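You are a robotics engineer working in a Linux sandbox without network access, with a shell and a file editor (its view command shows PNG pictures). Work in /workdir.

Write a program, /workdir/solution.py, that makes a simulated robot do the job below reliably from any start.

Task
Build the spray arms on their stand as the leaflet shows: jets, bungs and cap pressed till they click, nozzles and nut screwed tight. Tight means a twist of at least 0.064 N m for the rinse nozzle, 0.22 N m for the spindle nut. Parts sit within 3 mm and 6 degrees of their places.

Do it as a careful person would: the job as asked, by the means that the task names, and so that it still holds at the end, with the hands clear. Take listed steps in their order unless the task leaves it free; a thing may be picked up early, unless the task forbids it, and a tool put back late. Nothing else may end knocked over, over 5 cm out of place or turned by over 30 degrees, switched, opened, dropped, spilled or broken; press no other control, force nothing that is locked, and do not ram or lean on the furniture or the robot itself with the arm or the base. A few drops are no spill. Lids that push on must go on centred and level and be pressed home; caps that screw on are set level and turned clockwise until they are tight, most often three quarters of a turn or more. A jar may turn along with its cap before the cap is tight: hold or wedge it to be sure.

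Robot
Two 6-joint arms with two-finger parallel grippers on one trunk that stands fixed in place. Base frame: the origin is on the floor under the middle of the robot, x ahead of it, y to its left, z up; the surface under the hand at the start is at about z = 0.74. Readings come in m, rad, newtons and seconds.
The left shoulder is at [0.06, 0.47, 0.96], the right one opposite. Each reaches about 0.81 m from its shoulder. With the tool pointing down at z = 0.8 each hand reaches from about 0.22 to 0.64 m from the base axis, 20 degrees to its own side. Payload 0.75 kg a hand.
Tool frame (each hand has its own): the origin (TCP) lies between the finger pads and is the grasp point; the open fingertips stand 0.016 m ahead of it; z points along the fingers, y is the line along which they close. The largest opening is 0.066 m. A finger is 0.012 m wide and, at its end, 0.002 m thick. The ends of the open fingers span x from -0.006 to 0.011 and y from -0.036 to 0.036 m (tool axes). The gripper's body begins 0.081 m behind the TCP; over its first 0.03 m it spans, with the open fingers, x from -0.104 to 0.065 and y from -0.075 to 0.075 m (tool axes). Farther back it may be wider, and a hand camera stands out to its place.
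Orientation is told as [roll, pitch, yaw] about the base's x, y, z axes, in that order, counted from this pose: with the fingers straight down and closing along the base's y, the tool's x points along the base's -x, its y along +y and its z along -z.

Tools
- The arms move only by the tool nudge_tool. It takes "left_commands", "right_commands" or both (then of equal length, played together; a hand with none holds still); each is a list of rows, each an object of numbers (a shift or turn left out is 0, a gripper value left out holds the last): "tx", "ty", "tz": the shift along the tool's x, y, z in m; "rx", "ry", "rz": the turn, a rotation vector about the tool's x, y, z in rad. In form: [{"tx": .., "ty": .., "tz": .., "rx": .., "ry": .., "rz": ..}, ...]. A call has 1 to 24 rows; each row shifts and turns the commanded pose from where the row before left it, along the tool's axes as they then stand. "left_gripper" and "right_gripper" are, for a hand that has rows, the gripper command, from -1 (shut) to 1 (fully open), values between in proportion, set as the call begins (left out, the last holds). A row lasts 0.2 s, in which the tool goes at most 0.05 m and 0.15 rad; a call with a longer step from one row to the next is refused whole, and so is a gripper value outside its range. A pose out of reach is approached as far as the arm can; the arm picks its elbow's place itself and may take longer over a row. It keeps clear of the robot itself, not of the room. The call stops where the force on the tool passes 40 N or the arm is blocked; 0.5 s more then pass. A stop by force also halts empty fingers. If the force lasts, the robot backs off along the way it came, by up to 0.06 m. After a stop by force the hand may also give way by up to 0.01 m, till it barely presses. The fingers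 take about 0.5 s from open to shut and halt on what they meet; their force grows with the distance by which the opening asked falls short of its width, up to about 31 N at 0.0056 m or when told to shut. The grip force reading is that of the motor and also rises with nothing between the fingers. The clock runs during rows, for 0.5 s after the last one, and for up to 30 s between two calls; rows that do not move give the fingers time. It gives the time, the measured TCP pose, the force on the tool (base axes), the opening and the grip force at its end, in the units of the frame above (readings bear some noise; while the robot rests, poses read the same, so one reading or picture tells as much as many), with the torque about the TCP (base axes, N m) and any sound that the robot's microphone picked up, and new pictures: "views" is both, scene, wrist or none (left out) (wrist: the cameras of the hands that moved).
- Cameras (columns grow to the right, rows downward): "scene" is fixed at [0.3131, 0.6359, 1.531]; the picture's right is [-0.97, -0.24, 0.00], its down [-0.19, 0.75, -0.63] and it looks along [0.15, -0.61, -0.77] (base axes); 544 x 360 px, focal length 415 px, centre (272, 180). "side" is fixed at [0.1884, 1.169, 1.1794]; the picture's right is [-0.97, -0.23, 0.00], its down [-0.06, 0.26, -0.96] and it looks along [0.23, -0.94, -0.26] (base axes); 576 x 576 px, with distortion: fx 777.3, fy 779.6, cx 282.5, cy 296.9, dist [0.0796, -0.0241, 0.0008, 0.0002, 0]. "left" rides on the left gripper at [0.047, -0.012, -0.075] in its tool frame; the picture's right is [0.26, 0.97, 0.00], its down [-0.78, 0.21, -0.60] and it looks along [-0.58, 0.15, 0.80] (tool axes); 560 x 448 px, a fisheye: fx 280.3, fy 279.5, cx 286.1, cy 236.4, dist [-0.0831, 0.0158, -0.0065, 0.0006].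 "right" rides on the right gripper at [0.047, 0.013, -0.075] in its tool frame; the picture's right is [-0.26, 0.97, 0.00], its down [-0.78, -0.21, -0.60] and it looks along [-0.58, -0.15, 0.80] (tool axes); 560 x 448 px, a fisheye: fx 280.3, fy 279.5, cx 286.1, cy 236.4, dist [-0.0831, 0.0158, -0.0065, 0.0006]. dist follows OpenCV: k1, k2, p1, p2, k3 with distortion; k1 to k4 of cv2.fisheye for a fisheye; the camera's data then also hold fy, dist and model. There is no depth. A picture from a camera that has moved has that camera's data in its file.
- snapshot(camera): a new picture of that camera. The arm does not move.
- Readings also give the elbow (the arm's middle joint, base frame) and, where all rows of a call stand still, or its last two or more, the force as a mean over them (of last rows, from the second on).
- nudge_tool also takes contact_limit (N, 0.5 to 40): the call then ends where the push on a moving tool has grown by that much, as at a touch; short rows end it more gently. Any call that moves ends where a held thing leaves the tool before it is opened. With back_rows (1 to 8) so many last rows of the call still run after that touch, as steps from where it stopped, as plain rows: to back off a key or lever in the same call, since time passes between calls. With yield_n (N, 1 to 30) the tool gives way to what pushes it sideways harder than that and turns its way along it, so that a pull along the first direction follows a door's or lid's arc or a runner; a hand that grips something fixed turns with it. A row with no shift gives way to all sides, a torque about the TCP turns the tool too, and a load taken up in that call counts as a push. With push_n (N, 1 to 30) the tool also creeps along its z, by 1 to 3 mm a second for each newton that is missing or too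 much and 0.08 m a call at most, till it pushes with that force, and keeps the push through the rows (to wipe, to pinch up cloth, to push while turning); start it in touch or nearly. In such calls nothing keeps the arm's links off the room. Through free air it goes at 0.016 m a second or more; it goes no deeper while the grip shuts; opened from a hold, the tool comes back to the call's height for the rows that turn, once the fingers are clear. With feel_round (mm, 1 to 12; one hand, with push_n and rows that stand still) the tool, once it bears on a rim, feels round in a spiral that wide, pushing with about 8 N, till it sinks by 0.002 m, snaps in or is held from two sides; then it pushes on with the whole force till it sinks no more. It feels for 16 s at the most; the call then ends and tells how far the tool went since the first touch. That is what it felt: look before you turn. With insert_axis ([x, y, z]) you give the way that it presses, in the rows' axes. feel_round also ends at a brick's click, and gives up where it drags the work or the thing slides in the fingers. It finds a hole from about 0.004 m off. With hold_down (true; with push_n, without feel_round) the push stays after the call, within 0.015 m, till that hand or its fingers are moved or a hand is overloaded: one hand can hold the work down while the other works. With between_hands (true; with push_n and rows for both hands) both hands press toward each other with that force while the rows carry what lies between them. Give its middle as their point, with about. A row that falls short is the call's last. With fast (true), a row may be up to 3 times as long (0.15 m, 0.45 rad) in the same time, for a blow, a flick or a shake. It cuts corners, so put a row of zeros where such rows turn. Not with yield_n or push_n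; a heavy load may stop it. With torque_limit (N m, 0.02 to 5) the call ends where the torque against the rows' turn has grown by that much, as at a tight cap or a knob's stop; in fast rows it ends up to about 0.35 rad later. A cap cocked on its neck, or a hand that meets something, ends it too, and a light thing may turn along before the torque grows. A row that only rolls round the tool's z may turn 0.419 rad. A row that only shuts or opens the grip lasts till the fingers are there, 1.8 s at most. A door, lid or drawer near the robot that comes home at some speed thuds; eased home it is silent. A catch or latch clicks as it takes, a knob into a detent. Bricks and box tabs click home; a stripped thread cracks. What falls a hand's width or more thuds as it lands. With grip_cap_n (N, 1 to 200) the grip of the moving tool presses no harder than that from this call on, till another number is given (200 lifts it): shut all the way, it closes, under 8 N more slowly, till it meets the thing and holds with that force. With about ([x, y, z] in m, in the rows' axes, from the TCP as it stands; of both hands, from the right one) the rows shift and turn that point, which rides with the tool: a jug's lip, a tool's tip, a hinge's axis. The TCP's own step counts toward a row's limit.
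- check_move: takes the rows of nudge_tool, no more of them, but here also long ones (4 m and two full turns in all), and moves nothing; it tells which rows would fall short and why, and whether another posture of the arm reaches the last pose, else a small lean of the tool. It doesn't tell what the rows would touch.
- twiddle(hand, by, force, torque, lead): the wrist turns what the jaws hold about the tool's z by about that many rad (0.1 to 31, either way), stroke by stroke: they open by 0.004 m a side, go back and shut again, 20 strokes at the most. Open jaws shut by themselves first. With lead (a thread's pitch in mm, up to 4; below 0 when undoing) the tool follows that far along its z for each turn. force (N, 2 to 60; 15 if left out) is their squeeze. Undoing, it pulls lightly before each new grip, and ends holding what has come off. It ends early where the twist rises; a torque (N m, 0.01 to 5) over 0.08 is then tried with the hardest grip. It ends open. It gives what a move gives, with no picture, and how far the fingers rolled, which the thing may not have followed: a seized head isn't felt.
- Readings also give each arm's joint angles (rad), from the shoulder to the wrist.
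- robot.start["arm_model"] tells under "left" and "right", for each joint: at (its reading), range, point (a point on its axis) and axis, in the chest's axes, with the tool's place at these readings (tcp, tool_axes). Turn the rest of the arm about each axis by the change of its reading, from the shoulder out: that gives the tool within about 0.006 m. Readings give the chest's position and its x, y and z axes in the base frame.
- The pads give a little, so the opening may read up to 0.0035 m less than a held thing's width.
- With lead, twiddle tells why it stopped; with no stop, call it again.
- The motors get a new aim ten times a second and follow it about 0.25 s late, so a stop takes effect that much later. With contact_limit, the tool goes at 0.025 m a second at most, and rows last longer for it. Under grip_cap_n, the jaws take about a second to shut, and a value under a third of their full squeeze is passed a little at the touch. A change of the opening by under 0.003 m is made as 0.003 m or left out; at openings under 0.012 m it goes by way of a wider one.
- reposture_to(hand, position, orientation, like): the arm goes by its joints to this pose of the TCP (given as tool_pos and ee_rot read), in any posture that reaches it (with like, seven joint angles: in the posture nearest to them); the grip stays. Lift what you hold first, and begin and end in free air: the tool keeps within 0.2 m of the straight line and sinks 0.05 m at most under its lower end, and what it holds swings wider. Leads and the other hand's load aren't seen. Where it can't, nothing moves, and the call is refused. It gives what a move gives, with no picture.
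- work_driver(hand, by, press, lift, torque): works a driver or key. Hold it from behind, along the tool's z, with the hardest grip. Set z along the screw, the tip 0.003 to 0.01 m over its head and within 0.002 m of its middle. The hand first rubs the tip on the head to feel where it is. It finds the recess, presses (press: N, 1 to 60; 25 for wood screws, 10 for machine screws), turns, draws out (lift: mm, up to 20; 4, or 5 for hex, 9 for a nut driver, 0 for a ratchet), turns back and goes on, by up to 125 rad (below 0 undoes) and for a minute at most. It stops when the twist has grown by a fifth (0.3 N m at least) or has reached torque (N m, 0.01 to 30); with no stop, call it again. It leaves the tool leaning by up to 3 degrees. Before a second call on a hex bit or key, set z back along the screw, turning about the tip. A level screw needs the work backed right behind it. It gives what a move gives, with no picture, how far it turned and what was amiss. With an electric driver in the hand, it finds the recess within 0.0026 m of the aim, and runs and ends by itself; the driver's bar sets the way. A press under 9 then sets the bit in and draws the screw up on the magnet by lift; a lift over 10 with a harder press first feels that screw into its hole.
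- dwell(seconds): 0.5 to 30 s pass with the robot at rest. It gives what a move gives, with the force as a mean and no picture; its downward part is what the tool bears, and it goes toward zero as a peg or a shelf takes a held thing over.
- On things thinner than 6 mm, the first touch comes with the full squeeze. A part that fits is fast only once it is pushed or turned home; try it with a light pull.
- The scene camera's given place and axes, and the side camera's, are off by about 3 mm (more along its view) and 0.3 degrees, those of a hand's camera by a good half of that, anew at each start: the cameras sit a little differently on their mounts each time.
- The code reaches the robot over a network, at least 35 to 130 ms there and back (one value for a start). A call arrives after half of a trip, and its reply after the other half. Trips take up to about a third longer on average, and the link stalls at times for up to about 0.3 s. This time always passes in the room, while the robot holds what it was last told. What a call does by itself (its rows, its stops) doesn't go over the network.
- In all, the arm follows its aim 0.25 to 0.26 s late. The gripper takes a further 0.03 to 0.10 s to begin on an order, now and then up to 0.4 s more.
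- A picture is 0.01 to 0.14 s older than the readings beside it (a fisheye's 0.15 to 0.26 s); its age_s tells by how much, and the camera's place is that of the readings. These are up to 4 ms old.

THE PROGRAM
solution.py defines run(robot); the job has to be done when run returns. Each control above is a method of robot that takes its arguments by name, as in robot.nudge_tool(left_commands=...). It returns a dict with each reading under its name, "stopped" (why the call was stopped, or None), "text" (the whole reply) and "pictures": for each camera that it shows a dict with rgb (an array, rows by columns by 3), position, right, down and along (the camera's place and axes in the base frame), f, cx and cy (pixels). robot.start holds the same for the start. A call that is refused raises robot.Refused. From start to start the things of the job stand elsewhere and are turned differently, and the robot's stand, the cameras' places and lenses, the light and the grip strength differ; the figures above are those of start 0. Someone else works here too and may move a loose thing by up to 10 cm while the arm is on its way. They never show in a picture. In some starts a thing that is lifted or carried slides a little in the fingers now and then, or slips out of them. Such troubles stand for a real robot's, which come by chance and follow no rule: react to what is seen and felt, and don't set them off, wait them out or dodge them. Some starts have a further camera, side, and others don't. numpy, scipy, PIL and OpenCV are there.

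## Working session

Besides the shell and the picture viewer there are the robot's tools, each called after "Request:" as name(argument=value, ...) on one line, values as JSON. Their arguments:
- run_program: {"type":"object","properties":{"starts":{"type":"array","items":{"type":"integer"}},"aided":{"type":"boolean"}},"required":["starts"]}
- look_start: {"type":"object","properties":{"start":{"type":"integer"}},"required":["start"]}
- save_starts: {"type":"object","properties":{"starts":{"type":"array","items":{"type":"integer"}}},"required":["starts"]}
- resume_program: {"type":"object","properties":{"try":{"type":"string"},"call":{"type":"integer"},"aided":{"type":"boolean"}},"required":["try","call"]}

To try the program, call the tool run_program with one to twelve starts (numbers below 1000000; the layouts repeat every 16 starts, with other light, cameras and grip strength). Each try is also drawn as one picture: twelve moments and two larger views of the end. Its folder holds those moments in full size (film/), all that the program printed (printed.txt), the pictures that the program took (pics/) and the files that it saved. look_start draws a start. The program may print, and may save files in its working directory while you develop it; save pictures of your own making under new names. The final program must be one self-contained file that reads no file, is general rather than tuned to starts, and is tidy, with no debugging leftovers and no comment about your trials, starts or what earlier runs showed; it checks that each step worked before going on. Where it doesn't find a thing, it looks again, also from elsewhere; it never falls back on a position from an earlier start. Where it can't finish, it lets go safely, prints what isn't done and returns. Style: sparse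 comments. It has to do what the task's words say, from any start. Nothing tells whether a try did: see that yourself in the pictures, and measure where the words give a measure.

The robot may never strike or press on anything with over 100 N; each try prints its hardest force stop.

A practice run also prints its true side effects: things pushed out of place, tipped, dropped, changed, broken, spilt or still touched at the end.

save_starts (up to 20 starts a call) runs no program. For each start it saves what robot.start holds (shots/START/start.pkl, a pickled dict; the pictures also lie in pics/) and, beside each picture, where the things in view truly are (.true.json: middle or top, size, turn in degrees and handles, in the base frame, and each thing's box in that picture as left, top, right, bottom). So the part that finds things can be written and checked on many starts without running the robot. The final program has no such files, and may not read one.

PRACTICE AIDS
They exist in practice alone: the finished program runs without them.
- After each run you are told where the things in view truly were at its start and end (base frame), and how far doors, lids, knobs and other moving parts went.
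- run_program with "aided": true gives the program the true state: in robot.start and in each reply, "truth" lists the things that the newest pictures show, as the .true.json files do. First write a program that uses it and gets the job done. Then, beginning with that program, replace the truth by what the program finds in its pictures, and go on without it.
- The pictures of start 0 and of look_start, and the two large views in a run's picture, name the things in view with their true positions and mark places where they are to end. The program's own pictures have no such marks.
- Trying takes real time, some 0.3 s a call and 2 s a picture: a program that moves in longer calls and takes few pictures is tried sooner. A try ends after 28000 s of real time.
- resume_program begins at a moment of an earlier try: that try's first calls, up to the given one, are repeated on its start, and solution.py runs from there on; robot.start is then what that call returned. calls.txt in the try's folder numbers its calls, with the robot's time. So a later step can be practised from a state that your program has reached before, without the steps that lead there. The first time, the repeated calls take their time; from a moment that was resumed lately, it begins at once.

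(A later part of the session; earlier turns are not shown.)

```bash
cd /workdir && cat src/g_cal.py src/h_look.py exp/s1.py dev.py
```

```text
def fit_mount(arm, eyes):
    """Finds the camera's true place on the tool from the fingers' edges."""
    nominal, shape, sights = arm.mount, finger_shape(), []
    for eye in eyes:
        eye.mask([])
        for side in (-1, 1):
            finger = frame(EY * side * eye.opening / 2, np.diag([1.0, side, 1.0]))
            sights.append(Sight(eye, shape, lambda x, F=finger: inv(moved(nominal, x)) @ F))
    fit = Fit(sights, [2 * MM] * 3 + [0.002] * 3).search().refine()
    arm.mount = moved(nominal, fit.x)
    return fit.share


def cross_matrix(v):
    return np.cross(np.eye(3), v)


class Calibration:
    """Finds both arms' joint offsets, and the places of marks that rest on the table, from sightings of these."""

    ARM = [0.025, 0.025, 0.025, 0.05, 0.05, 0.05] + [0.7 * MM] * 3 + [0.004] * 3
    NOISE = np.diag([0.6 * MM] * 3 + [0.002] * 3) ** 2

    def __init__(self, arms):
        self.arms, self.marks, self.sightings = arms, [], []
        self.x, self.mean, self.spread = np.zeros(24), np.zeros(24), np.array(self.ARM * 2)
        self.cov = np.diag(self.spread ** 2)

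    def add_mark(self, thing, spread):
        self.marks.append(thing)
        place = np.r_[thing.T[:2, 3], heading(thing.T[:3, 0])]
        self.x, self.mean = np.r_[self.x, place], np.r_[self.mean, place]
        self.spread = np.r_[self.spread, spread, spread, 4 * spread]
        self.solve()

    def slopes(self, arm, q, mark):
        """The camera's pose, and how its gap to a pose that rides on the mark changes with the unknowns."""
        k, m = 12 * self.arms.index(arm), 24 + 3 * self.marks.index(mark)
        tool = arm.pose_at(q)
        camera, R = tool @ arm.mount, tool[:3, :3]
        A = np.zeros((6, len(self.x)))
        A[:, k:k + 6] = arm.chain.jacobian(q + arm.offsets, camera[:3, 3])
        A[:3, k + 6:k + 9], A[3:, k + 9:k + 12] = R, R
        A[:3, k + 9:k + 12] = -cross_matrix(camera[:3, 3] - tool[:3, 3]) @ R
        A[:2, m:m + 2] = -np.eye(2)
        A[:, m + 2] = -np.r_[np.cross(EZ, camera[:3, 3] - mark.T[:3, 3]), EZ]
        return camera, A

    def sight(self, eye, mark, least):
        """Looks for the mark in the picture, and keeps the sighting if this share of its edges is found."""
        camera, A = self.slopes(eye.arm, eye.q, mark)
        sight = Sight(eye, mark.kind.shape, lambda x: inv(moved(camera, x)) @ mark.T)
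        if sight.select(np.zeros(6)) < 80:
            return 0.0
        fit = Fit([sight], A @ self.cov @ A.T + 4 * self.NOISE).search().refine()
        if fit.share > least and fit.count > 60:
            seen = inv(mark.T) @ moved(camera, fit.x)
            self.sightings.append((eye.arm, eye.q, mark, seen, np.linalg.inv(fit.cov + self.NOISE)))
        return fit.share

    def solve(self):
        for k in range(3):
            H = np.diag(self.spread ** -2.0)
            b = H @ (self.mean - self.x)
            self.misses = []
            for arm, q, mark, seen, W in self.sightings:
                camera, A = self.slopes(arm, q, mark)
                r = gap(mark.T @ seen, camera)
                self.misses.append(np.sqrt(r @ W @ r))
                W = W / (1 + (self.misses[-1] / 6) ** 2 * (k > 0))
                H, b = H + A.T @ W @ A, b + A.T @ W @ r
            self.cov = np.linalg.inv(H)
            self.x += self.cov @ b
            for arm, x in zip(self.arms, self.x[:24].reshape(2, 12)):
                arm.offsets, arm.trim = x[:6].copy(), moved(np.eye(4), x[6:])
            for mark, x in zip(self.marks, self.x[24:].reshape(-1, 3)):
                mark.T = flat(x[0], x[1], TABLE, x[2])
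def plates(eye, half, tint, count=4, cell=4*MM):
    """Likely places of a flat oblong that shows more of the tint than the table round it."""
    P = np.stack(np.meshgrid(np.arange(0, 1, cell), np.arange(-0.85, 0.85, cell), [TABLE+5*MM], indexing='ij'), -1)[:, :, 0]
    uv = eye.project(P)
    colour = np.log(eye.sample(eye.rgb, uv) + 8) @ np.float32(tint)
    seen = cv2.erode((eye.sample(eye.room, uv) > 1).astype(np.uint8), np.ones((3, 3)))
    g = np.stack(np.gradient(cv2.GaussianBlur(colour, (0, 0), 1.0)), -1) * seen[..., None]
    g = cv2.GaussianBlur(g / (norm(g, axis=2, keepdims=True) + 0.015), (0, 0), 1.2)
    best, turned = np.zeros(colour.shape), np.zeros(colour.shape)
    for yaw in np.arange(0, np.pi / (2 if half[0] == half[1] else 1), 3 * DEG):
        score = np.zeros(colour.shape, np.float32)
        for k in range(4):
            out, side = along(yaw + k * np.pi / 2)[:2], along(yaw + (k + 1) * np.pi / 2)[:2]
            inward = g @ np.float32(-out / 40)
            for s in np.linspace(-0.85, 0.85, 10):
                score += np.roll(inward, np.round(-(out * half[k % 2] + s * side * half[1 - k % 2]) / cell).astype(int), (0, 1))
        turned[score > best] = yaw
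        best = np.maximum(best, score)
    peaks = np.argwhere(best == ndimage.maximum_filter(best, 15))
    peaks = sorted(map(tuple, peaks), key=lambda p: -best[p])[:count]
    return [(best[p], flat(*P[p][:2], TABLE, turned[p])) for p in peaks]
import pickle
np.set_printoptions(precision=2,suppress=True,linewidth=200)
LOG=open('log.txt','w')
def say(*a): print(*a,file=LOG,flush=True)
def outlook(a,P,d,yaw,tilt):
    Y,Tl=grid(yaw+np.arange(-1.5,1.5,.1),np.arange(-.5,.9,.05)); T=tool_at(np.array(P),attitude(Y,Tl),EZ*d); q=a.joints(T)
    cost=(Y-yaw)**2+4*(Tl-tilt)**2+100*((a.chain.slack(q)<.12)|(T[:,2,3]<.885)|(T[:,0,3]>.55))
    return T[cost.argmin()]
def run(robot):
    arms=[Arm(robot,s) for s in('left','right')]; D=[('start',None,robot.start)]
    def shot(a,T,tag,opening=.066):
        a.follow(a.arc(T),opening=opening,look=True,rest=2); D.append((tag,a.side,a.reply)); return a.eye()
    for a,sg in zip(arms,(1,-1)):
        eyes=[a.eye()]; a.sync(); eyes.append(shot(a,frame((.33,sg*.33,.97),DOWN),'park',.03)); say('mount',fit_mount(a,eyes))
    r=robot.start; p=r['pictures']['scene']; e=Eye(p,camera_pose(p))
    sc,T=plates(e,(.11,.11),(-1,0,.8))[0]; best=None
    for k in range(2):
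        U=T@frame(R=spin(2,k*np.pi/2)); f=Fit([Sight(e,STAND.shape,lambda x:inv(e.T)@moved(U,x))],[.005,.005,.003,.005,.005,.03]).search().refine(); say('scene',sc,f.share,f.x*1e3)
        if not best or f.share>best[0]: best=(f.share,moved(U,f.x))
    cal=Calibration(arms); stand=Thing(STAND,flat(*best[1][:2,3],TABLE,heading(best[1][:3,0]))); cal.add_mark(stand,.006)
    for a,sg in zip(arms,(1,-1)):
        rad=lambda P:heading(np.array(P)-a.chain.shoulder)
        views=[(stand.T[:3,3]+EZ*.03,d,y,t) for d,y,t in((.2,0,.2),(.15,.9,.3),(.15,-.9,.3))]
        views+=[((x,sg*y,TABLE),.17,w*sg,t) for x,y,w,t in((.34,.07,.7,0),(.56,.12,.3,.3),(.55,.26,-.6,.2),(.53,.44,.5,.1),(.35,.44,-.9,0),(.36,.25,1.0,-.1))]
        for P,d,y,t in views:
            e=shot(a,outlook(a,P,d,rad(P)+y,t),'view'); s=cal.sight(e,stand,.55); cal.solve(); say(a.side,round(s,2),a.offsets*1e3,a.reply['time'])
        a.follow(a.arc(frame((.3,sg*.36,.97),DOWN)))
    say(np.array(cal.misses),cal.x[24:]); pickle.dump(D,open('D.pkl','wb'))
import glob,pickle,time,sys
for _f in sorted(glob.glob('/workdir/src/[a-y]*.py')): exec(compile(open(_f).read(),_f,'exec'))
from mont import mont
from zoom import zoom
np.set_printoptions(precision=3,suppress=True,linewidth=200)
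def tool_of(r,h): return frame(r[h+'_tool_pos'],Rotation.from_euler('xyz',r[h+'_ee_rot']).as_matrix()@DOWN)
def cam_of(p):
    U,_,V=np.linalg.svd(np.array([p['right'],p['down'],p['along']]).T); return frame(p['position'],U@V)
def eye_of(r,h):
    p=r['pictures'][h]; T=cam_of(p); e=Eye(p,inv(tool_of(r,h))@T,r[h+'_grip_width']); e.T=T; return e
def draw(fit,s=2,box=None,gamma=0.7,eye=None):
    eye=eye or fit.sights[0].eye
    im=eye.rgb[:,:,::-1].astype(np.uint8).copy()
    pts=[]
    for g in fit.sights:
        if g.eye is eye and g.select(fit.x):
            uv=g.pixels(fit.x); o,st=eye.crossings(uv,g.normal,2); hit=((np.abs(o)<1)&(st>5)).any(1); pts+=list(zip(uv,hit))
    if box is None:
        U=np.array([p[0] for p in pts]) if pts else np.array([[0,0],[560,448]]); box=(*np.maximum(U.min(0)-15,0).astype(int),*np.minimum(U.max(0)+15,eye.size).astype(int))
    if s>20: s=s/max(box[2]-box[0],box[3]-box[1])
    im[(eye.room>0)&(eye.room<1.2)]=(255,128,0)
    c=zoom(im,box,s,gamma,0)
    for uv,hit in pts: cv2.circle(c,tuple(np.round((uv-box[:2]+.5)*s*4-2).astype(int)),4,(0,230,0) if hit else (0,0,255),-1,cv2.LINE_AA,2)
    return c
def bundle(shape_fn,G,free,fits,reaches=(4,3,3,2,2,1.5),which=0,gp=3.0):
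    """refine geometry dict G (mm) over fits; sight `which` of each fit uses shape_fn(G)"""
    G=dict(G); n=len(free)
    for reach in reaches:
        sh=shape_fn(G); alt=[shape_fn({**G,k:G[k]+0.01}) for k in free]; data=[]
        for f in fits:
            ss=f.sights if which is None else [f.sights[which]]
            for s in ss: s.shape=sh
            f.refine((reach,))
            rows=[]
            for s in ss:
                if not s.select(f.x): continue
                T=s.pose(f.x); o=inv(T)[:3,3]; P0=sh.edges(o)[0]
                idx=np.array([np.argmin(norm(P0-p,axis=1)) for p in s.P])
                uv,J=s.slopes(f.x,f.steps); J=np.einsum('ij,ijk->ik',s.normal,J)
                Jg=[]
                for a in alt:
                    Pa=a.edges(o)[0]
                    Jg.append(((s.eye.pixels(apply(T,Pa[idx]))-uv)*s.normal).sum(1)/0.01 if len(Pa)==len(P0) else np.zeros(len(idx)))
                rows.append((J,np.array(Jg).T,s.weight,*s.eye.crossings(uv,s.normal,reach)))
            if rows: data.append([np.concatenate(p) for p in zip(*rows)]+[np.linalg.inv(f.prior),np.zeros(len(f.x)),f.x.copy()])
        dg=np.zeros(n)
        for scale in np.geomspace(.7*reach,max(.2*reach,.45),5):
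            H=np.eye(n)/gp**2; b=-dg/gp**2; keep=[];allr=[]
            for d in data:
                J,Jg,W,off,stg,I,dx,_=d; miss=off-(J@dx+Jg@dg)[:,None]; pick=(np.minimum(stg,60)/(1+(miss/scale)**2)).argmax(1); ar=np.arange(len(J))
                r=miss[ar,pick]; w=W*np.clip((stg[ar,pick]-3)/12,0,1)/(1+(r/scale)**2)**2
                A=np.linalg.inv(J.T@(J*w[:,None])+I); B=J.T@(Jg*w[:,None]); c=J.T@(w*r)-I@(d[7]+dx)
                H+=Jg.T@(Jg*w[:,None])-B.T@A@B; b+=Jg.T@(w*r)-B.T@A@c; keep.append((A,B,c)); allr.append(r)
            s_=np.linalg.solve(H,b); dg+=s_
            for d,(A,B,c) in zip(data,keep): d[6]=d[6]+A@(c-B@s_)
        for k,v in zip(free,dg): G[k]+=v
        allr=np.concatenate(allr)
    print('median |r|',np.median(np.abs(allr)),'inl',np.mean(np.abs(allr)<1))
    print({k:round(float(v),2) for k,v in G.items()}); print('sd',{k:round(float(v),2) for k,v in zip(free,np.sqrt(np.diag(np.linalg.inv(H))))})
    return G
def shot_eye(s):
    e=Eye(s['pic'],s['mount'],s['opening']); e.T=s['T']; e.side=s['side']; return e
def load_shots(run,tag=None):
    return [s for s in pickle.load(open(f'/workdir/runs/{run}/shots.pkl','rb')) if tag is None or s['tag']==tag]
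def rect(e,P,half,n=240,gamma=0.7):
    """pinhole-like crop round world point P, upright"""
    o=e.T[:3,3]; z=unit(P-o); x=unit(np.cross(z,EZ)); y=np.cross(z,x); g=np.linspace(-half,half,n)
    W=P+g[None,:,None]*x+g[:,None,None]*y; uv=e.project(W.reshape(-1,3)).reshape(n,n,2).astype(np.float32)
    im=cv2.remap(e.rgb,uv[...,0],uv[...,1],cv2.INTER_CUBIC)
    return (255*(np.clip(im,0,255)/255)**gamma).astype(np.uint8)[:,:,::-1].copy()
def ortho(eyes,z,x0,x1,y0,y1,res=0.0004,grid=0.02):
    xs=np.arange(x0,x1,res); ys=np.arange(y1,y0,-res); W=np.stack([*np.meshgrid(xs,ys),np.full((len(ys),len(xs)),z)],2).reshape(-1,3)
    best=np.full(len(W),-1.); out=np.zeros((len(W),3),np.float32)
    for e in eyes:
        uv=e.project(W).reshape(len(ys),len(xs),2).astype(np.float32); d=e.T[:3,3]-W
        sc=(d[:,2]/norm(d,axis=1))*(cv2.remap(e.room,uv[...,0],uv[...,1],cv2.INTER_LINEAR).ravel()>4)*(apply(inv(e.T),W)[:,2]>0)
        c=cv2.remap(e.rgb,uv[...,0],uv[...,1],cv2.INTER_CUBIC).reshape(-1,3); m=sc>best; out[m]=c[m]; best[m]=sc[m]
    im=(255*(np.clip(out,0,255)/255)**.7).astype(np.uint8).reshape(len(ys),len(xs),3)[:,:,::-1].copy()
    if grid:
        for x in np.arange(np.ceil(x0/grid)*grid,x1,grid):
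            cv2.putText(im,'%d'%round(x*1e3),(int((x-x0)/res)-12,10),0,.35,(0,255,0))
            for y in np.arange(np.ceil(y0/grid)*grid,y1,grid):
                cv2.circle(im,(int((x-x0)/res),int((y1-y)/res)),1,(0,255,0),-1); cv2.putText(im,'%d'%round(y*1e3),(0,int((y1-y)/res)+4),0,.35,(0,255,0))
    return im
```

```bash
cd /workdir && cat exp/common.py exp/tools.py
```

```text
import pickle,time
np.set_printoptions(precision=2,suppress=True,linewidth=200)
SHOTS=[]
LOG=open('log.txt','w')
def say(*a):
    print(*a,file=LOG,flush=True)
def keep(a,tag=''):
    p=a.reply['pictures'][a.side]
    SHOTS.append(dict(tag=tag,side=a.side,q=a.q.copy(),opening=a.opening,mount=a.mount.copy(),T=a.pose@a.mount,pic={k:p[k] for k in('rgb','dist','f','fy','cx','cy')},truth=a.reply.get('truth')))
def tool_at(p,yaw,tilt=0.0,toward=None):
    toward=yaw if toward is None else toward
    return frame(p,turn(np.cross(along(toward),EZ)*tilt)@turn(EZ*yaw)@DOWN)
def true_of(reply,name):
    return [t for t in reply['truth'] if name in t['name']]
def calibrate(robot,n=8):
    arms=[Arm(robot,s) for s in('left','right')]
    t=true_of(robot.start,'stand')[0]
    cal=Calibration(arms,flat(*t['centre'][:2],TABLE,t['yaw']*DEG)); cal.spread[24:]=[.002,.002,.02]; cal.cov=np.diag(cal.spread**2)
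    shape=stand_shape(); rng=np.random.default_rng(1)
    for a,sg in zip(arms,(1,-1)):
        eyes=[a.eye()]
        a.follow(a.arc(tool_at((0.33,sg*0.27,0.95),0)),opening=0.03,look=True,rest=4); eyes.append(a.eye())
        a.mount,share=fit_mount(eyes); say(a.side,'mount',share,gap(a.mount,eyes[0].mount)*1e3)
    for a,sg in zip(arms,(1,-1)):
        S=cal.stand[:3,3]; az=heading(S-a.chain.shoulder); k=0
        for back,side,z,yaw,tilt,toward in ((.1,0,.93,0,.1,0),(.08,.08,.90,.9,.25,.9),(.08,-.08,.90,-.9,.25,-.9),(.06,0,.9,0,.5,0),(.22,0,.9,1.2,-.2,0),(.2,.1,.88,-.5,.3,1.),(.2,-.1,.88,.5,.3,-1.),(.3,0,.86,-1.3,0,0))[:n]:
            for extra in np.arange(0,.3,.02):
                T=tool_at((S-along(az)*(back+extra)+along(az+np.pi/2)*side)*(1,1,0)+EZ*z,az+yaw,tilt,az+toward)
                if a.chain.slack(a.joints(T))>0.03: break
            a.follow(a.arc(T),opening=0.066,look=True,rest=2); e=a.eye()
            f=Fit([Sight(e,shape,lambda x:inv(moved(e.T,x))@cal.stand)],cal.doubt(a)).search().refine()
            if f.share>0.55 and f.count>60: cal.add(a,moved(e.T,f.x),f.cov)
            say(a.side,'cal',round(f.share,2),f.count,f.x*1e3,a.offsets*1e3); keep(a,'cal')
        a.follow(a.arc(tool_at((0.33,sg*0.3,0.95),0)))
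    say('misses',np.array(cal.misses),'stand',cal.x[24:]*[1e3,1e3,57.3],[gap(a.trim,np.eye(4))*1e3 for a in arms])
    for s in SHOTS:
        a=arms[s['side']=='right']; s['T']=a.pose_at(s['q'])@a.mount
    return arms,cal
STATES=[]
PAD=np.array([3,0,10])*MM
def brief(r):
    return ' | '.join(l for l in r['text'].split('\n') if not l.startswith(('left_','right_','chest','stops so','left joints','right joints','truth')))[:700]
def state(a,tag):
    r=a.reply; h=a.side
    say(tag,'p',a.pose[:3,3]*1e3,'w %.1f g %.1f'%(a.opening*1e3,r[h+'_grip_force']),'F',r.get(h+'_mean force',r[h+'_contact_force']),'T',r[h+'_ft_torque'],'lead',np.round((a.aim-a.q)*1e3),brief(r)[:600]); STATES.append((a.side,a.q.copy(),a.aim.copy(),r[h+'_contact_force'],r[h+'_ft_torque'],tag)); pickle.dump(STATES,open('states.pkl','wb'))
KINDS={k.name:k for k in(JET,BUNG,NOZZLE,RING,SPACER,NUT,CAP,WIDE,NARROW)}; NAME={id(k.shape):k.name for k in KINDS.values()}
class Lab:
    def __init__(s,robot,n):
        s.robot=robot; s.arms=[Arm(robot,h) for h in('left','right')]; s.L,s.R=s.arms
        for a,c in zip(s.arms,pickle.load(open(f'/workdir/calib{n}.pkl','rb'))): a.offsets,a.trim,a.mount=c
        s.off=np.array({0:(-.002,.002,0),9:(.008,-.010,0),13:(.001,-.0015,0)}[n])
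        s.base=stand_shape(); s.on={'stand':[],'wide':None,'narrow':None}; s.held=None
        t=true_of(robot.start,'stand'); s.truth=robot.start['truth']; s.n=n
        if t: s.stand=flat(*(t[0]['centre']+s.off)[:2],TABLE,t[0]['yaw']*DEG)
    def save(s):
        d={k:v for k,v in s.__dict__.items() if k not in('robot','arms','L','R','base')}
        d['held']=s.held and (s.held[0].name,s.held[1]); d['on']={k:v and [(NAME[id(sh)],p) for sh,p in v] for k,v in s.on.items()}
        A=[{k:(v.__dict__ if k=='chain' else v) for k,v in a.__dict__.items() if k not in('robot',)} for a in s.arms]
        pickle.dump((d,A),open('state.pkl','wb')); pickle.dump(SHOTS,open('shots.pkl','wb'))
    @staticmethod
    def load(robot,run):
        d,A=pickle.load(open(f'/workdir/runs/{run}/state.pkl','rb')); s=Lab.__new__(Lab); s.__dict__.update(d); s.robot=robot; s.arms=[]; s.base=stand_shape()
        s.held=s.held and (KINDS[s.held[0]],s.held[1]); s.on={k:v and [(KINDS[n].shape,p) for n,p in v] for k,v in s.on.items()}
        for x in A:
            a=Arm.__new__(Arm); a.__dict__.update(x); a.chain=Chain.__new__(Chain); a.chain.__dict__.update(x['chain']); a.robot=robot; s.arms.append(a); a.bias=a.bias*getattr(s,'v2',0)
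        s.L,s.R=s.arms; s.v2=1; return s
    def things(s,name): return [frame(np.array([*t['centre'][:2],t['foot_top_z'][0]])+s.off,turn(EZ*wrap(t['yaw']*DEG,np.pi))) for t in s.truth if name in t['name'] and t['tilt']<5]
    def up(s,a,z,**k):
        T=a.pose; T[2,3]=max(T[2,3],z)
        while a.chain.slack(a.joints(T))<0 : T[:3,3]-=.005*unit((T[:3,3]-a.chain.shoulder)*(1,1,0))
        return T
    def go(s,a,T,z=.90,**k):
        U=s.up(a,z); V=T.copy(); V[2,3]=max(z,T[2,3]); path=[]
        if U[2,3]>a.pose[2,3]+.002: path+=a.line(U,.04)
        path+=a.arc(V,start=path[-1] if path else None)
        if V[2,3]>T[2,3]+.002: path+=a.line(T,.025,start=V)
        a.follow(path,**k)
    def park(s,a): s.go(a,tool_at((.3,.33 if a.side=='left' else -.33,.93),0))
    def see(s,a,spread=(.004,.015),tag='see'):
        e=a.eye(); keep(a,tag); items=[(s.base.with_parts(s.on['stand']),lambda x:np.eye(4))]
        if s.on['wide'] is not None: items.append((WIDE.shape.with_parts(s.on['wide']),lambda x:flat(x[6],x[7],.031+x[12],x[8])))
        if s.on['narrow'] is not None: items.append((NARROW.shape.with_parts(s.on['narrow']),lambda x:flat(x[9],x[10],.070+x[13],x[11]+np.pi/2)))
        S=s.stand; W=lambda x:inv(moved(e.T,x[:6]))@S
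        held=[(s.held[0].shape,inv(a.mount)@s.held[1])] if s.held else []
        sights=[Sight(e,sh,lambda x,l=l:W(x)@l(x),lambda x,sh=sh:[(o,W(x)@m(x)) for o,m in items if o is not sh]+held) for sh,l in items]
        f=Fit(sights,[spread[0]]*3+[spread[1]]*3+[.0005,.0005,.015]*2+[.002]*2).search().refine()
        s.frames=[e.T@W(f.x)@l(f.x) for _,l in items]; F=s.frames[0]
        say('  see',round(f.share,2),f.count,f.x*1e3); s.stand=flat(*F[:2,3],TABLE,heading(F[:3,0]))
        return s.frames
    def find(s,a,kind,T,spread=(.004,.004,.0012,.01,.01,.01)):
        e=a.eye(); keep(a,kind.name); C=frame(EZ*kind.height/2)
        f=Fit([Sight(e,kind.shape,lambda x:inv(e.T)@moved(T@C,x)@inv(C))],spread).search().refine()
        say('  find',kind.name,round(f.share,2),f.count,f.x*1e3); return moved(T@C,f.x)@inv(C)
    def inhand(s,a,pitch=.06):
        kind,H=s.held; e=a.eye(); keep(a,'held '+kind.name); C=frame(EZ*kind.hold)
        f=Fit([Sight(e,kind.shape,lambda x:inv(a.mount)@moved(H@C,x)@inv(C))],[.002,.0007,.002,.015,pitch,.015]).search().refine()
        s.held=(kind,moved(H@C,f.x)@inv(C)); say('  held',kind.name,round(f.share,2),f.count,f.x*1e3,'sd',np.sqrt(np.diag(f.cov))*1e3)
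    def pick(s,a,kind,T,R,spread=(.004,.004,.0012,.01,.01,.01),force=31,hold=None,extra=.014,PAD=PAD):
        hold=hold or kind.hold
        G=lambda T:frame(apply(T,EZ*hold)-R@PAD,R)
        s.go(a,moved(G(T),np.r_[0,0,.03,0,0,0]),opening=min(kind.width+extra,.066),look=True,rest=2)
        T=s.find(a,kind,T,spread)
        if kind.length: R=turn(EZ*wrap(heading(T[:3,0])-heading(R[:,0]),np.pi))@R
        a.follow(a.line(G(T),.008)); say('  first',(apply(T,EZ*hold)-apply(a.pose,PAD))*1e3); m=a.settle(PAD,apply(T,EZ*hold),(.001,.001)); say('  settled',m*1e3)
        s.held=(kind,inv(a.pose)@T); a.grip(max(0,kind.width-force/31*.0056) if force<31 else 0); state(a,'gripped')
        a.weight={'wide arm':4.6,'narrow arm':2.0}.get(kind.name,0)
        s.held[1][1,3]-=apply(s.held[1],EZ*hold)[1]
        a.follow(a.line(moved(a.pose,np.r_[0,0,.03,0,0,0]),.008),look=True,rest=2); state(a,'lifted'); s.inhand(a)
    def hover(s,a,where,R,gap_=.012):
        kind,H=s.held; R=turn_between(R@H[:3,2],EZ)@R
        s.go(a,frame(where()+EZ*gap_-R@H[:3,3],R),z=.915,look=True,rest=2); s.inhand(a,.03); s.see(a)
    def lower(s,a,goal,tol=.0005,speed=.004):
        kind,H=s.held; R=a.pose[:3,:3]; R=turn_between(R@H[:3,2],EZ)@R
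        a.follow(a.line(frame(goal-R@H[:3,3],R),speed)); say('  first',(goal-apply(a.pose,H[:3,3]))*1e3)
        if tol: say('  settled',a.settle(H[:3,3],goal,(tol,.001))*1e3,a.reply['time'])
    def tip(s,a): return apply(a.pose,s.held[1][:3,3])
    def release(s,a,more=.008,z=.03,look=True):
        a.grip(min(s.held[0].width+more,.066)); state(a,'released'); s.held=None; a.weight=0
        a.follow(a.line(s.up(a,a.pose[2,3]+z),.01),look=look,rest=2); state(a,'off')
        if look: keep(a,'after')
    def press(s,a,forces,point=PAD):
        base=a.aim.copy(); J=a.chain.jacobian(a.q+a.offsets,apply(a.pose,point))
        for F in forces:
            aim=base+J[2]*-F/a.STIFFNESS; a.send(split(a.chain,a.aim,[(a.aim+aim)/2,aim,aim,aim])); state(a,'press %g'%F)
    def drag(s,a,shift):
        a.follow(a.line(moved(a.pose,np.r_[shift,0,0,0]),.01),learn=False); state(a,'dragged')
def radial(a,p): return heading(np.array(p)-a.chain.shoulder)
def reach(a,p,least=0,point=PAD,yaw=0):
    for tilt in np.arange(least,1,.02):
        T=tool_at(p,radial(a,p)+yaw,tilt); T[:3,3]-=T[:3,:3]@point
        if a.chain.slack(a.joints(T))>.05: return T[:3,:3]

def which(robot):
    c=true_of(robot.start,'stand')[0]['centre']; return {460:0,493:9,514:13}[round(c[0]*1e3)]
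def reach_along(a,p,way,least=0):
    for tilt in np.arange(least,1,.02):
        for w in (way,way+np.pi):
            T=tool_at(p,w,tilt); T[:3,3]-=T[:3,:3]@PAD
            if a.chain.slack(a.joints(T))>.1 and along(w)@along(radial(a,p))>-.2: return T[:3,:3]
def haul(s,a,goal):
    F=8
    for k in range(12):
        p=apply(a.pose,PAD); miss=(goal-p)*(1,1,0)
        if norm(miss)<.005: break
        step=min(norm(miss),.025); d=unit(miss); T=frame(p+d*step+EZ*(goal-p)[2]-s.Rh@PAD,s.Rh); q=a.joints(T,a.q); aim=q+a.bias+a.give(q,d*F+EZ*(9+2*(s.n==0)),PAD)
        try: a.send(split(a.chain,a.aim,[a.aim+(aim-a.aim)*t for t in(.3,.6,1)]))
        except Trouble as e: say(e)
        got=(apply(a.pose,PAD)-p)@d; state(a,'haul %.0f %.0f F %.0f'%(step*1e3,got*1e3,F))
        F=np.clip(F+150*(step-got),3,14)
    a.follow([a.q]*2,learn=False); state(a,'relaxed')
def feel(s,a,push,wide=4,rows=2,**k):
    R=a.pose[:3,:3]; t0=a.reply['time']
    if wide: k['feel_round']=wide
    try: a.send([a.aim]*rows,push_n=push,insert_axis=(R.T@-EZ).tolist(),**k)
    except Trouble as e: say(e)
    a.aim=a.q+a.lead(a.q); a.lean=np.zeros(6); state(a,'feel %.1fs'%(a.reply['time']-t0))
def sink(s,a,dz,rows=2):
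    a.creep(s.held[1][:3,3],-EZ*dz,rows)
def resync(a,q=None):
    q=a.q if q is None else q; aim=q+a.lead(q); T=a.chain.pose(aim); t0=a.reply['time']
    r=a.robot.reposture_to(hand=a.side,position=T[:3,3].tolist(),orientation=Rotation.from_matrix(T[:3,:3]@DOWN.T).as_euler('xyz').tolist(),like=list(a.reply[a.side+'_joint angles']))
    a.take(r); a.aim=aim; a.lean=np.zeros(6); state(a,'resync %.1fs'%(r['time']-t0))
def insert(s,a,h,depth,wide=4,gap_=.005,rigid=None):
    tip=lambda t:say('  tip',t,(s.tip(a)-h)*1e3)
    if rigid is None: s.lower(a,h+EZ*gap_,.001)
    else:
        a.follow(a.line(frame(h+EZ*gap_,rigid)@inv(s.held[1]),.005)); say('  settled',a.settle(s.held[1][:3,3],h+EZ*gap_,(.001,.002))*1e3)
    tip('above'); sink(s,a,gap_+depth,3); tip('sunk')
    if s.tip(a)[2]>h[2]-.002:
        feel(s,a,8,wide); tip('felt'); a.sync()
def spindle(s,a,seat,rigid=False):
    F=s.frames[0]; H=s.held[1]; Rr=None
    if rigid:
        Rr=F[:3,:3]@turn(EZ*np.pi/2); Rr=Rr if (a.pose@H)[:3,0]@Rr[:,0]>0 else Rr@turn(EZ*np.pi)
    insert(s,a,apply(F,(0,0,.121)),.006,rigid=Rr)
    for k in range(4):
        z=s.tip(a)[2]-F[2,3]
        if z<seat+.002: break
        to=max(seat-.002,.083 if z>.088 else 0); T=a.pose@H; T[:3,3]=apply(F,(0,0,to))
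        a.follow(a.line(T@inv(H),.008),learn=False); state(a,'down %.3f'%(s.tip(a)[2]-F[2,3]))
        if z>.088 and s.tip(a)[2]-F[2,3]>.089: feel(s,a,8,3); a.sync()
def roll(a,by,**k):
    n=int(abs(by)/.4)+1; kw={}
    if k.pop('look',False): kw['views']='wrist'
    a.take(a.robot.nudge_tool(**{a.side+'_commands':[{'rz':by/n}]*n+[{'rz':0.}]*k.pop('rest',0)},**k,**kw)); a.aim=a.aim+np.r_[0,0,0,0,0,by]
def near_truth(a,name,p):
    T=[t for t in a.reply.get('truth',[]) if name in t['name'] and norm(np.array(t['centre'][:2])-p[:2])<.03]
    return T and (T[0]['centre'][2],T[0]['yaw'],T[0]['tilt'])
def swing(a,P,R0,t0,t1,step=.3):
    q=a.q; path=[]
    for t in np.linspace(t0,t1,int(abs(t1-t0)/step)+2)[1:]:
        R=turn(-EZ*t)@R0; q=a.joints(frame(P-R@PAD,R),q); path.append(q)
    return path
def strokes(s,a,kind,P,R0,half,forces,parts=2,look=False,width=None,push=3):
    def log(t):
        r=a.reply; F=np.array(r[a.side+'_contact_force']); T=r[a.side+'_ft_torque'][2]+np.cross(a.pose[:3,3]-apply(a.pose,PAD),F)[2]
        say(t,'off',np.round((apply(a.pose,PAD)-P)*1e3,1),'F',F,'T %.2f'%T,'w %.1f g %.1f'%(a.opening*1e3,r[a.side+'_grip_force']),'lead5 %.0f'%((a.aim-a.q)[5]*1e3),near_truth(a,kind.name,P) or '',brief(r))
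    now=wrap(heading(R0[:,1])-heading(a.pose[:3,1])); width=width or kind.width-.001
    for F in forces:
        a.follow(swing(a,P,R0,now,-half),fast=True,opening=width+.011); log('back'); a.settle(PAD,P,(.002,.0015),2)
        a.grip(max(width-F/31*.0056,0)); log('shut %g'%F); ts=np.linspace(-half,half,parts+1)
        for t0,t1 in zip(ts,ts[1:]): a.follow(swing(a,P,R0,t0,t1),fast=True,learn=False,push=push,look=look and t1==half); log(' turn')
        a.grip(width+.011); now=half
```

```bash
cd /workdir && for i in 8 9 10 11 12 13; do echo "# e$i"; cat exp/e$i.py; done; cat tr.py mont.py zoom.py feas.py; ls runs
```

```text
# e8
def run(robot):
    s=Lab.load(robot,'016_start9'); L,R=s.arms; top=lambda:apply(s.stand,(0,0,.122)); V=lambda y,t=0:tool_at((0,0,0),y,t)[:3,:3]; h=s.h
    def twiddle(a,**k):
        t0=a.reply['time']; a.take(robot.twiddle(hand=a.side,**k)); state(a,'twiddle %s %.1fs'%(k,a.reply['time']-t0))
    def check(a,kind,T,z=.03):
        a.sync(); s.release(a,z=z); s.see(a); s.find(a,kind,T(),(.0005,.0005,.003,.03,.03,.01))
    try:
        for k in range(2): sink(s,R,.003); say('  tip',(s.tip(R)-h)*1e3); state(R,'in')
        twiddle(R,by=6.3,force=15,torque=.1,lead=1.0); say('  tip',(s.tip(R)-h)*1e3)
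        twiddle(R,by=12,force=15,torque=.1,lead=1.0); say('  tip',(s.tip(R)-h)*1e3)
        check(R,NOZZLE,lambda:s.frames[2]@frame((-.118,0,.006))); s.on['narrow'].append((NOZZLE.shape,(-.118,0,.006)))
        s.pick(R,NOZZLE,frame((.339,-.160,.74)),V(1.3,.35),hold=.017,extra=.01)
        hole=lambda:apply(s.stand,(0,.058,.084)); s.hover(R,hole,V(radial(R,hole())-.5,.35)); h=apply(s.frames[2],(.058,0,.014)); s.h=h; insert(s,R,h,.008); state(R,'nozzle in'); say('  tip',(s.tip(R)-h)*1e3)
    except (Trouble,robot.Refused) as e: say(e)
    finally: s.save()
# e9
def run(robot):
    s=Lab.load(robot,'017_start9'); L,R=s.arms; h=s.h; V=lambda y,t=0:tool_at((0,0,0),y,t)[:3,:3]
    try:
        R.grip(.029); s.held=None; az=radial(R,h); P=h+EZ*.0095
        strokes(s,R,NOZZLE,P,V(az,.35),.8,[12]*5,1)
        R.follow(R.line(moved(R.pose,np.r_[0,0,.03,0,0,0]),.01),look=True,rest=2); s.see(R); s.find(R,NOZZLE,s.frames[2]@frame((.058,0,.006)),(.0005,.0005,.003,.03,.03,.01))
        h=apply(s.frames[2],(-.118,0,.014)); az=radial(R,h); s.go(R,frame(h+EZ*.035,V(az)),look=True,rest=2); s.see(R); h=apply(s.frames[2],(-.118,0,.014)); s.find(R,NOZZLE,s.frames[2]@frame((-.118,0,.006)),(.0005,.0005,.003,.03,.03,.01)); say(near_truth(R,'nozzle',h))
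        P=h+EZ*.0085; R.follow(R.line(frame(P-V(az)@PAD,V(az)),.01))
        strokes(s,R,NOZZLE,P,V(az),1.5,[6,6,10,10,15,15,22,31,31],3,True)
    except (Trouble,robot.Refused) as e: say(e)
    finally: s.save()
# e10
def run(robot):
    s=Lab.load(robot,'019_start9'); L,R=s.arms; top=lambda:apply(s.stand,(0,0,.122)); V=lambda y,t=0:tool_at((0,0,0),y,t)[:3,:3]
    try:
        R.follow(R.line(moved(R.pose,np.r_[0,0,.07,0,0,0]),.02))
        s.pick(R,RING,frame((.437,-.283,.749)),V(.5),hold=.0065)
        s.hover(R,top,V(.8)); spindle(s,R,.084); s.release(R,z=.06); s.on['stand'].append((RING.shape,(0,0,.084))); s.see(R)
        s.pick(R,NUT,frame((.584,-.216,.747)),reach(R,np.array((.584,-.216,.757)),0,PAD,0),hold=.009)
        az=radial(R,top()); s.hover(R,top,V(az-.8)); h=apply(s.frames[0],(0,0,.121)); s.h=h
        insert(s,R,h,.008); state(R,'nut on'); say('tip',(s.tip(R)-h)*1e3)
        for k in range(3): sink(s,R,.005); state(R,'nut'); say('tip',(s.tip(R)-h)*1e3)
        R.follow([R.q]*2,learn=False); s.release(R,z=.03); s.see(R); s.find(R,NUT,s.frames[0]@frame((0,0,.108)),(.0007,.0007,.008,.05,.05,.01))
    except (Trouble,robot.Refused) as e: say(e)
    finally: s.save()
# e11
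def run(robot):
    s=Lab.load(robot,'020_start9'); L,R=s.arms; top=lambda:apply(s.stand,(0,0,.122)); V=lambda y,t=0:tool_at((0,0,0),y,t)[:3,:3]
    try:
        az=radial(R,top()); z=.1052
        for k in range(4):
            P=apply(s.frames[0],(0,0,z+.0075)); R0=V(az); T=R.pose; T[:3,3]=P-T[:3,:3]@PAD
            R.follow(R.line(T,.01),opening=.046)
            strokes(s,R,NUT,P,R0,1.5,[20]*(1 if k==0 else 2),2,width=.034)
            R.follow(R.line(moved(R.pose,np.r_[0,0,.02,0,0,0]),.01),look=True,rest=2); s.see(R); T=s.find(R,NUT,s.frames[0]@frame((0,0,z-.002)),(.0007,.0007,.004,.05,.05,.01))
            z=gap(T,s.frames[0])[2]; say('nut z',z*1e3,R.reply['time'])
    except (Trouble,robot.Refused) as e: say(e)
    finally: s.save()
# e12
def run(robot):
    s=Lab.load(robot,'021_start9'); L,R=s.arms; top=lambda:apply(s.stand,(0,0,.122)); V=lambda y,t=0:tool_at((0,0,0),y,t)[:3,:3]
    def log(a,t,P):
        r=a.reply; F=np.array(r[a.side+'_contact_force']); T=r[a.side+'_ft_torque'][2]+np.cross(a.pose[:3,3]-apply(a.pose,PAD),F)[2]
        say(t,'off',np.round((apply(a.pose,PAD)-P)*1e3,1),'F',F,'T %.2f'%T,'w %.1f g %.1f'%(a.opening*1e3,r[a.side+'_grip_force']),'lead',np.round((a.aim-a.q)*1e3),brief(r))
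    def sw(a,P,R0,t0,t1,dz=0):
        q=a.q; path=[]; n=int(abs(t1-t0)/.42)+1
        for k in range(1,n+1):
            Rr=turn(-EZ*(t0+(t1-t0)*k/n))@R0; q=a.joints(frame(P-EZ*dz*k/n-Rr@PAD,Rr),q); q[5]=q[5] if not path else path[-1][5]+wrap(q[5]-path[-1][5]); path.append(q)
        return path
    try:
        a=R; az=radial(R,top()); z=.0997; R0=V(az); now=wrap(heading(R0[:,1])-heading(a.pose[:3,1])); half=2.7
        say('q',a.q,a.joints(frame(top(),R0)))
        for k in range(9):
            P=apply(s.frames[0],(0,0,z+.0075)); 
            a.follow(sw(a,P,R0,now,-half),fast=True,opening=.045); log(a,'back',P); a.settle(PAD,P,(.002,.0015),2)
            a.grip(.029 if k<5 else 0); log(a,'shut',P)
            for t0,t1 in ((-half,0),(0,half)): a.follow(sw(a,P-EZ*.0007*(t0==0),R0,t0,t1,.0007),fast=True,learn=False,push=1); log(a,' turn',P)
            a.grip(.045); now=half; z=max(z-.0014,.092)
            if k%3==2:
                R.follow(R.line(moved(R.pose,np.r_[0,0,.02,0,0,0]),.01),look=True,rest=2); s.see(R); T=s.find(R,NUT,s.frames[0]@frame((0,0,z)),(.0007,.0007,.003,.05,.05,.01))
                z=gap(T,s.frames[0])[2]; say('nut z',z*1e3,R.reply['time'],[ (t['name'],t['centre'],t['yaw']) for t in R.reply['truth'] if 'stand' in t['name'] or 'arm' in t['name']])
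                R.follow(R.line(moved(R.pose,np.r_[0,0,-.02,0,0,0]),.01))
    except (Trouble,robot.Refused) as e: say(e)
    finally: s.save()
# e13
def run(robot):
    s=Lab.load(robot,'022_start9'); L,R=s.arms; top=lambda:apply(s.stand,(0,0,.122)); V=lambda y,t=0:tool_at((0,0,0),y,t)[:3,:3]
    try:
        R.take(robot.start); R.sync(); R.grip(.05); R.follow(R.line(moved(R.pose,np.r_[0,0,.05,0,0,0]),.02),look=True,rest=2); s.see(R,(.01,.015))
        T=s.find(R,NUT,s.frames[0]@frame((0,0,.095)),(.0007,.0007,.003,.05,.05,.01))
        s.pick(R,CAP,frame((.498,-.285,.743)),V(.5),hold=.009,force=20)
        az=radial(R,top()); s.hover(R,top,V(az)); h=apply(s.frames[0],(0,0,.121)); s.h=h
        s.lower(R,h+EZ*.005); a=R
        for k in range(3): sink(s,R,.005); state(R,'cap'); say('tip',(s.tip(R)-h)*1e3)
        base=a.aim.copy()
        for F in (4,8,12,16,20,24,28):
            aim=base+a.give(a.q,-EZ*F,PAD); a.send(split(a.chain,a.aim,[(a.aim+aim)/2,aim,aim]),look=True); keep(a,'pressing'); state(a,'press %d %.1f'%(F,(s.tip(a)-h)[2]*1e3))
            if a.sounds: break
        a.send(split(a.chain,a.aim,[base,base])); s.release(a); s.see(a); s.find(a,CAP,s.frames[0]@frame((0,0,.108)),(.0005,.0005,.003,.03,.03,.01))
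        for k,(back,z,tilt) in enumerate(((.13,.88,.7),)):
            a.follow(a.arc(tool_at(top()*(1,1,0)-along(az)*back+EZ*z,az,tilt)),opening=.066,look=True,rest=2); keep(a,'side')
    except (Trouble,robot.Refused) as e: say(e)
    finally: s.save()
import json,glob
def truth(s):
    out={}
    for f in glob.glob(f'shots/{s}/pics/*.true.json'):
        for t in json.load(open(f))['things']:
            out[(t['name'],tuple(t['centre']))]=t
    return [out[k] for k in sorted(out)]
if __name__=='__main__':
    for s in range(16):
        print('---',s)
        for t in truth(s):
            print('  ',t['name'],t['centre'],t['yaw'],t['tilt'],t['foot_top_z'], {k:v for k,v in t.items() if k not in('name','centre','yaw','tilt','foot_top_z','box','size')} or '')
import sys, cv2, numpy as np
def mont(files,out,cols=2,scale=1.0,crop=None):
    ims=[]
    for f in files:
        im=cv2.imread(f) if isinstance(f,str) else f
        if crop: im=im[crop[1]:crop[3],crop[0]:crop[2]]
        im=cv2.resize(im,None,fx=scale,fy=scale,interpolation=cv2.INTER_CUBIC)
        ims.append(im)
    h=max(i.shape[0] for i in ims); w=max(i.shape[1] for i in ims)
    rows=(len(ims)+cols-1)//cols
    M=np.zeros((rows*h,cols*w,3),np.uint8)
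    for k,im in enumerate(ims):
        M[(k//cols)*h:(k//cols)*h+im.shape[0],(k%cols)*w:(k%cols)*w+im.shape[1]]=im
    cv2.imwrite(out,M)
import cv2,numpy as np
def zoom(im,box,s,gamma=1.0,grid=20):
    x0,y0,x1,y1=box
    c=im[y0:y1,x0:x1]
    if gamma!=1: c=(255*(c/255.)**gamma).astype(np.uint8)
    c=cv2.resize(np.ascontiguousarray(c),None,fx=s,fy=s,interpolation=cv2.INTER_CUBIC)
    if grid:
        for x in range(-(-x0//grid)*grid,x1,grid):
            X=int((x-x0+.5)*s); cv2.line(c,(X,0),(X,8),(0,255,0)); cv2.putText(c,str(x),(X-12,20),0,0.38,(0,255,0))
            for y in range(-(-y0//grid)*grid,y1,grid): cv2.circle(c,(X,int((y-y0+.5)*s)),1,(0,255,0),-1)
        for y in range(-(-y0//grid)*grid,y1,grid):
            Y=int((y-y0+.5)*s); cv2.line(c,(0,Y),(8,Y),(0,255,0)); cv2.putText(c,str(y),(10,Y+4),0,0.38,(0,255,0))
    return c
import numpy as np
from tr import truth
SH={'L':np.array([.06,.47]),'R':np.array([.06,-.47])}
TH=np.radians(np.arange(0,61,1.))
def tilt(p,h,dirs=None,swing=0):
    d=p-SH[h]; az=np.arctan2(d[1],d[0])
    best=99
    for a in ([az+swing] if dirs is None else dirs):
        w=d[None]-.21*np.sin(TH)[:,None]*np.array([np.cos(a),np.sin(a)]); ok=np.hypot(*w.T)<.59
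        if ok.any(): best=min(best,np.degrees(TH[ok][0]))
    return best
def costs(x,y,a):
    c=np.array([x,y]); u=np.array([np.cos(a),np.sin(a)]); v=np.array([-u[1],u[0]])
    return dict(wide=tilt(c,'L',[a,a+np.pi]),narrow=tilt(c,'R',[a+np.pi/2,a-np.pi/2]),
      bung=max(tilt(c+u*k*.136,'L') for k in(-1,1)),bung2=max(min(tilt(c+u*k*.136,h) for h in 'LR') for k in(-1,1)),
      noz=max(tilt(c+v*k*.118,'R') for k in(-1,1)),screw=max(min(tilt(c+v*k*.118,h,swing=.5) for h in 'LR') for k in(-1,1)),nut=min(tilt(c,h,swing=.5) for h in 'LR'))
def corners(x,y,a,hx,hy):
    R=np.array([[np.cos(a),-np.sin(a)],[np.sin(a),np.cos(a)]]); return np.array([x,y])+np.array([(1,1),(-1,1),(-1,-1),(1,-1)])*(hx,hy)@R.T
def sep(A,B):
    best=-1
    for P in(A,B):
        for i in range(2):
            n=P[i+1]-P[i]; n=n/np.hypot(*n); a,b=A@n,B@n; best=max(best,a.min()-b.max(),b.min()-a.max())
    return best
for s in range(16):
    T=truth(s); g=lambda n:[t for t in T if n in t['name']][0]
    st=g('stand'); w=g('wide'); n=g('narrow'); a0=np.radians(st['yaw'])
    ya=np.radians((w['yaw']+90)%180-90); yb=np.radians((n['yaw']+90)%180-90)
    L=corners(w['centre'][0],w['centre'][1]-.052,ya,.162,.099); R=corners(n['centre'][0],n['centre'][1]+.055,yb,.162,.099)
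    edge=min(w['centre'][0],n['centre'][0])-.195
    out=[]
    for mode,das in(('T',[0]),('TR',np.radians(np.arange(-40,41,10)))):
        best=(999,)
        for da in das:
          for x in np.arange(edge+.10,.62,.01):
            for y in np.arange(-.14,.14,.01):
                S=corners(x,y,a0+da,.11,.11)
                if min(sep(S,L),sep(S,R))<.008: continue
                c=costs(x,y,a0+da); m=max(c.values())+.05*sum(c.values())+5*abs(da)
                if m<best[0]: best=(m,round(x,2),round(y,2),round(np.degrees(da)),list(map(int,c.values())))
        out.append(best[1:])
    print(s,'stand',st['centre'][:2],st['yaw'],'edge %.3f'%edge,'gap %.3f %.3f'%(R[:,1].max(),L[:,1].min()),'now',list(map(int,costs(*st['centre'][:2],a0).values())),*[str(o).replace('np.float64','') for o in out])
002_start8
003_start0
004_start0
005_start0
005_start2
005_start9
006_start0
007_start0
007_start13
007_start9
008_start0
009_start0
009_start13
009_start9
010_start0
010_start9
011_start9
012_start9
013_start16
013_start9
014_start16
014_start9
015_start9
016_start9
017_start9
018_start9
019_start9
020_start9
021_start9
022_start9
023_start9
024_start16
024_start17
024_start18
024_start19
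024_start20
024_start21
024_start22
024_start23
024_start24
024_start25
024_start26
024_start27
025_start1
025_start27
025_start28
025_start29
025_start30
025_start31
```

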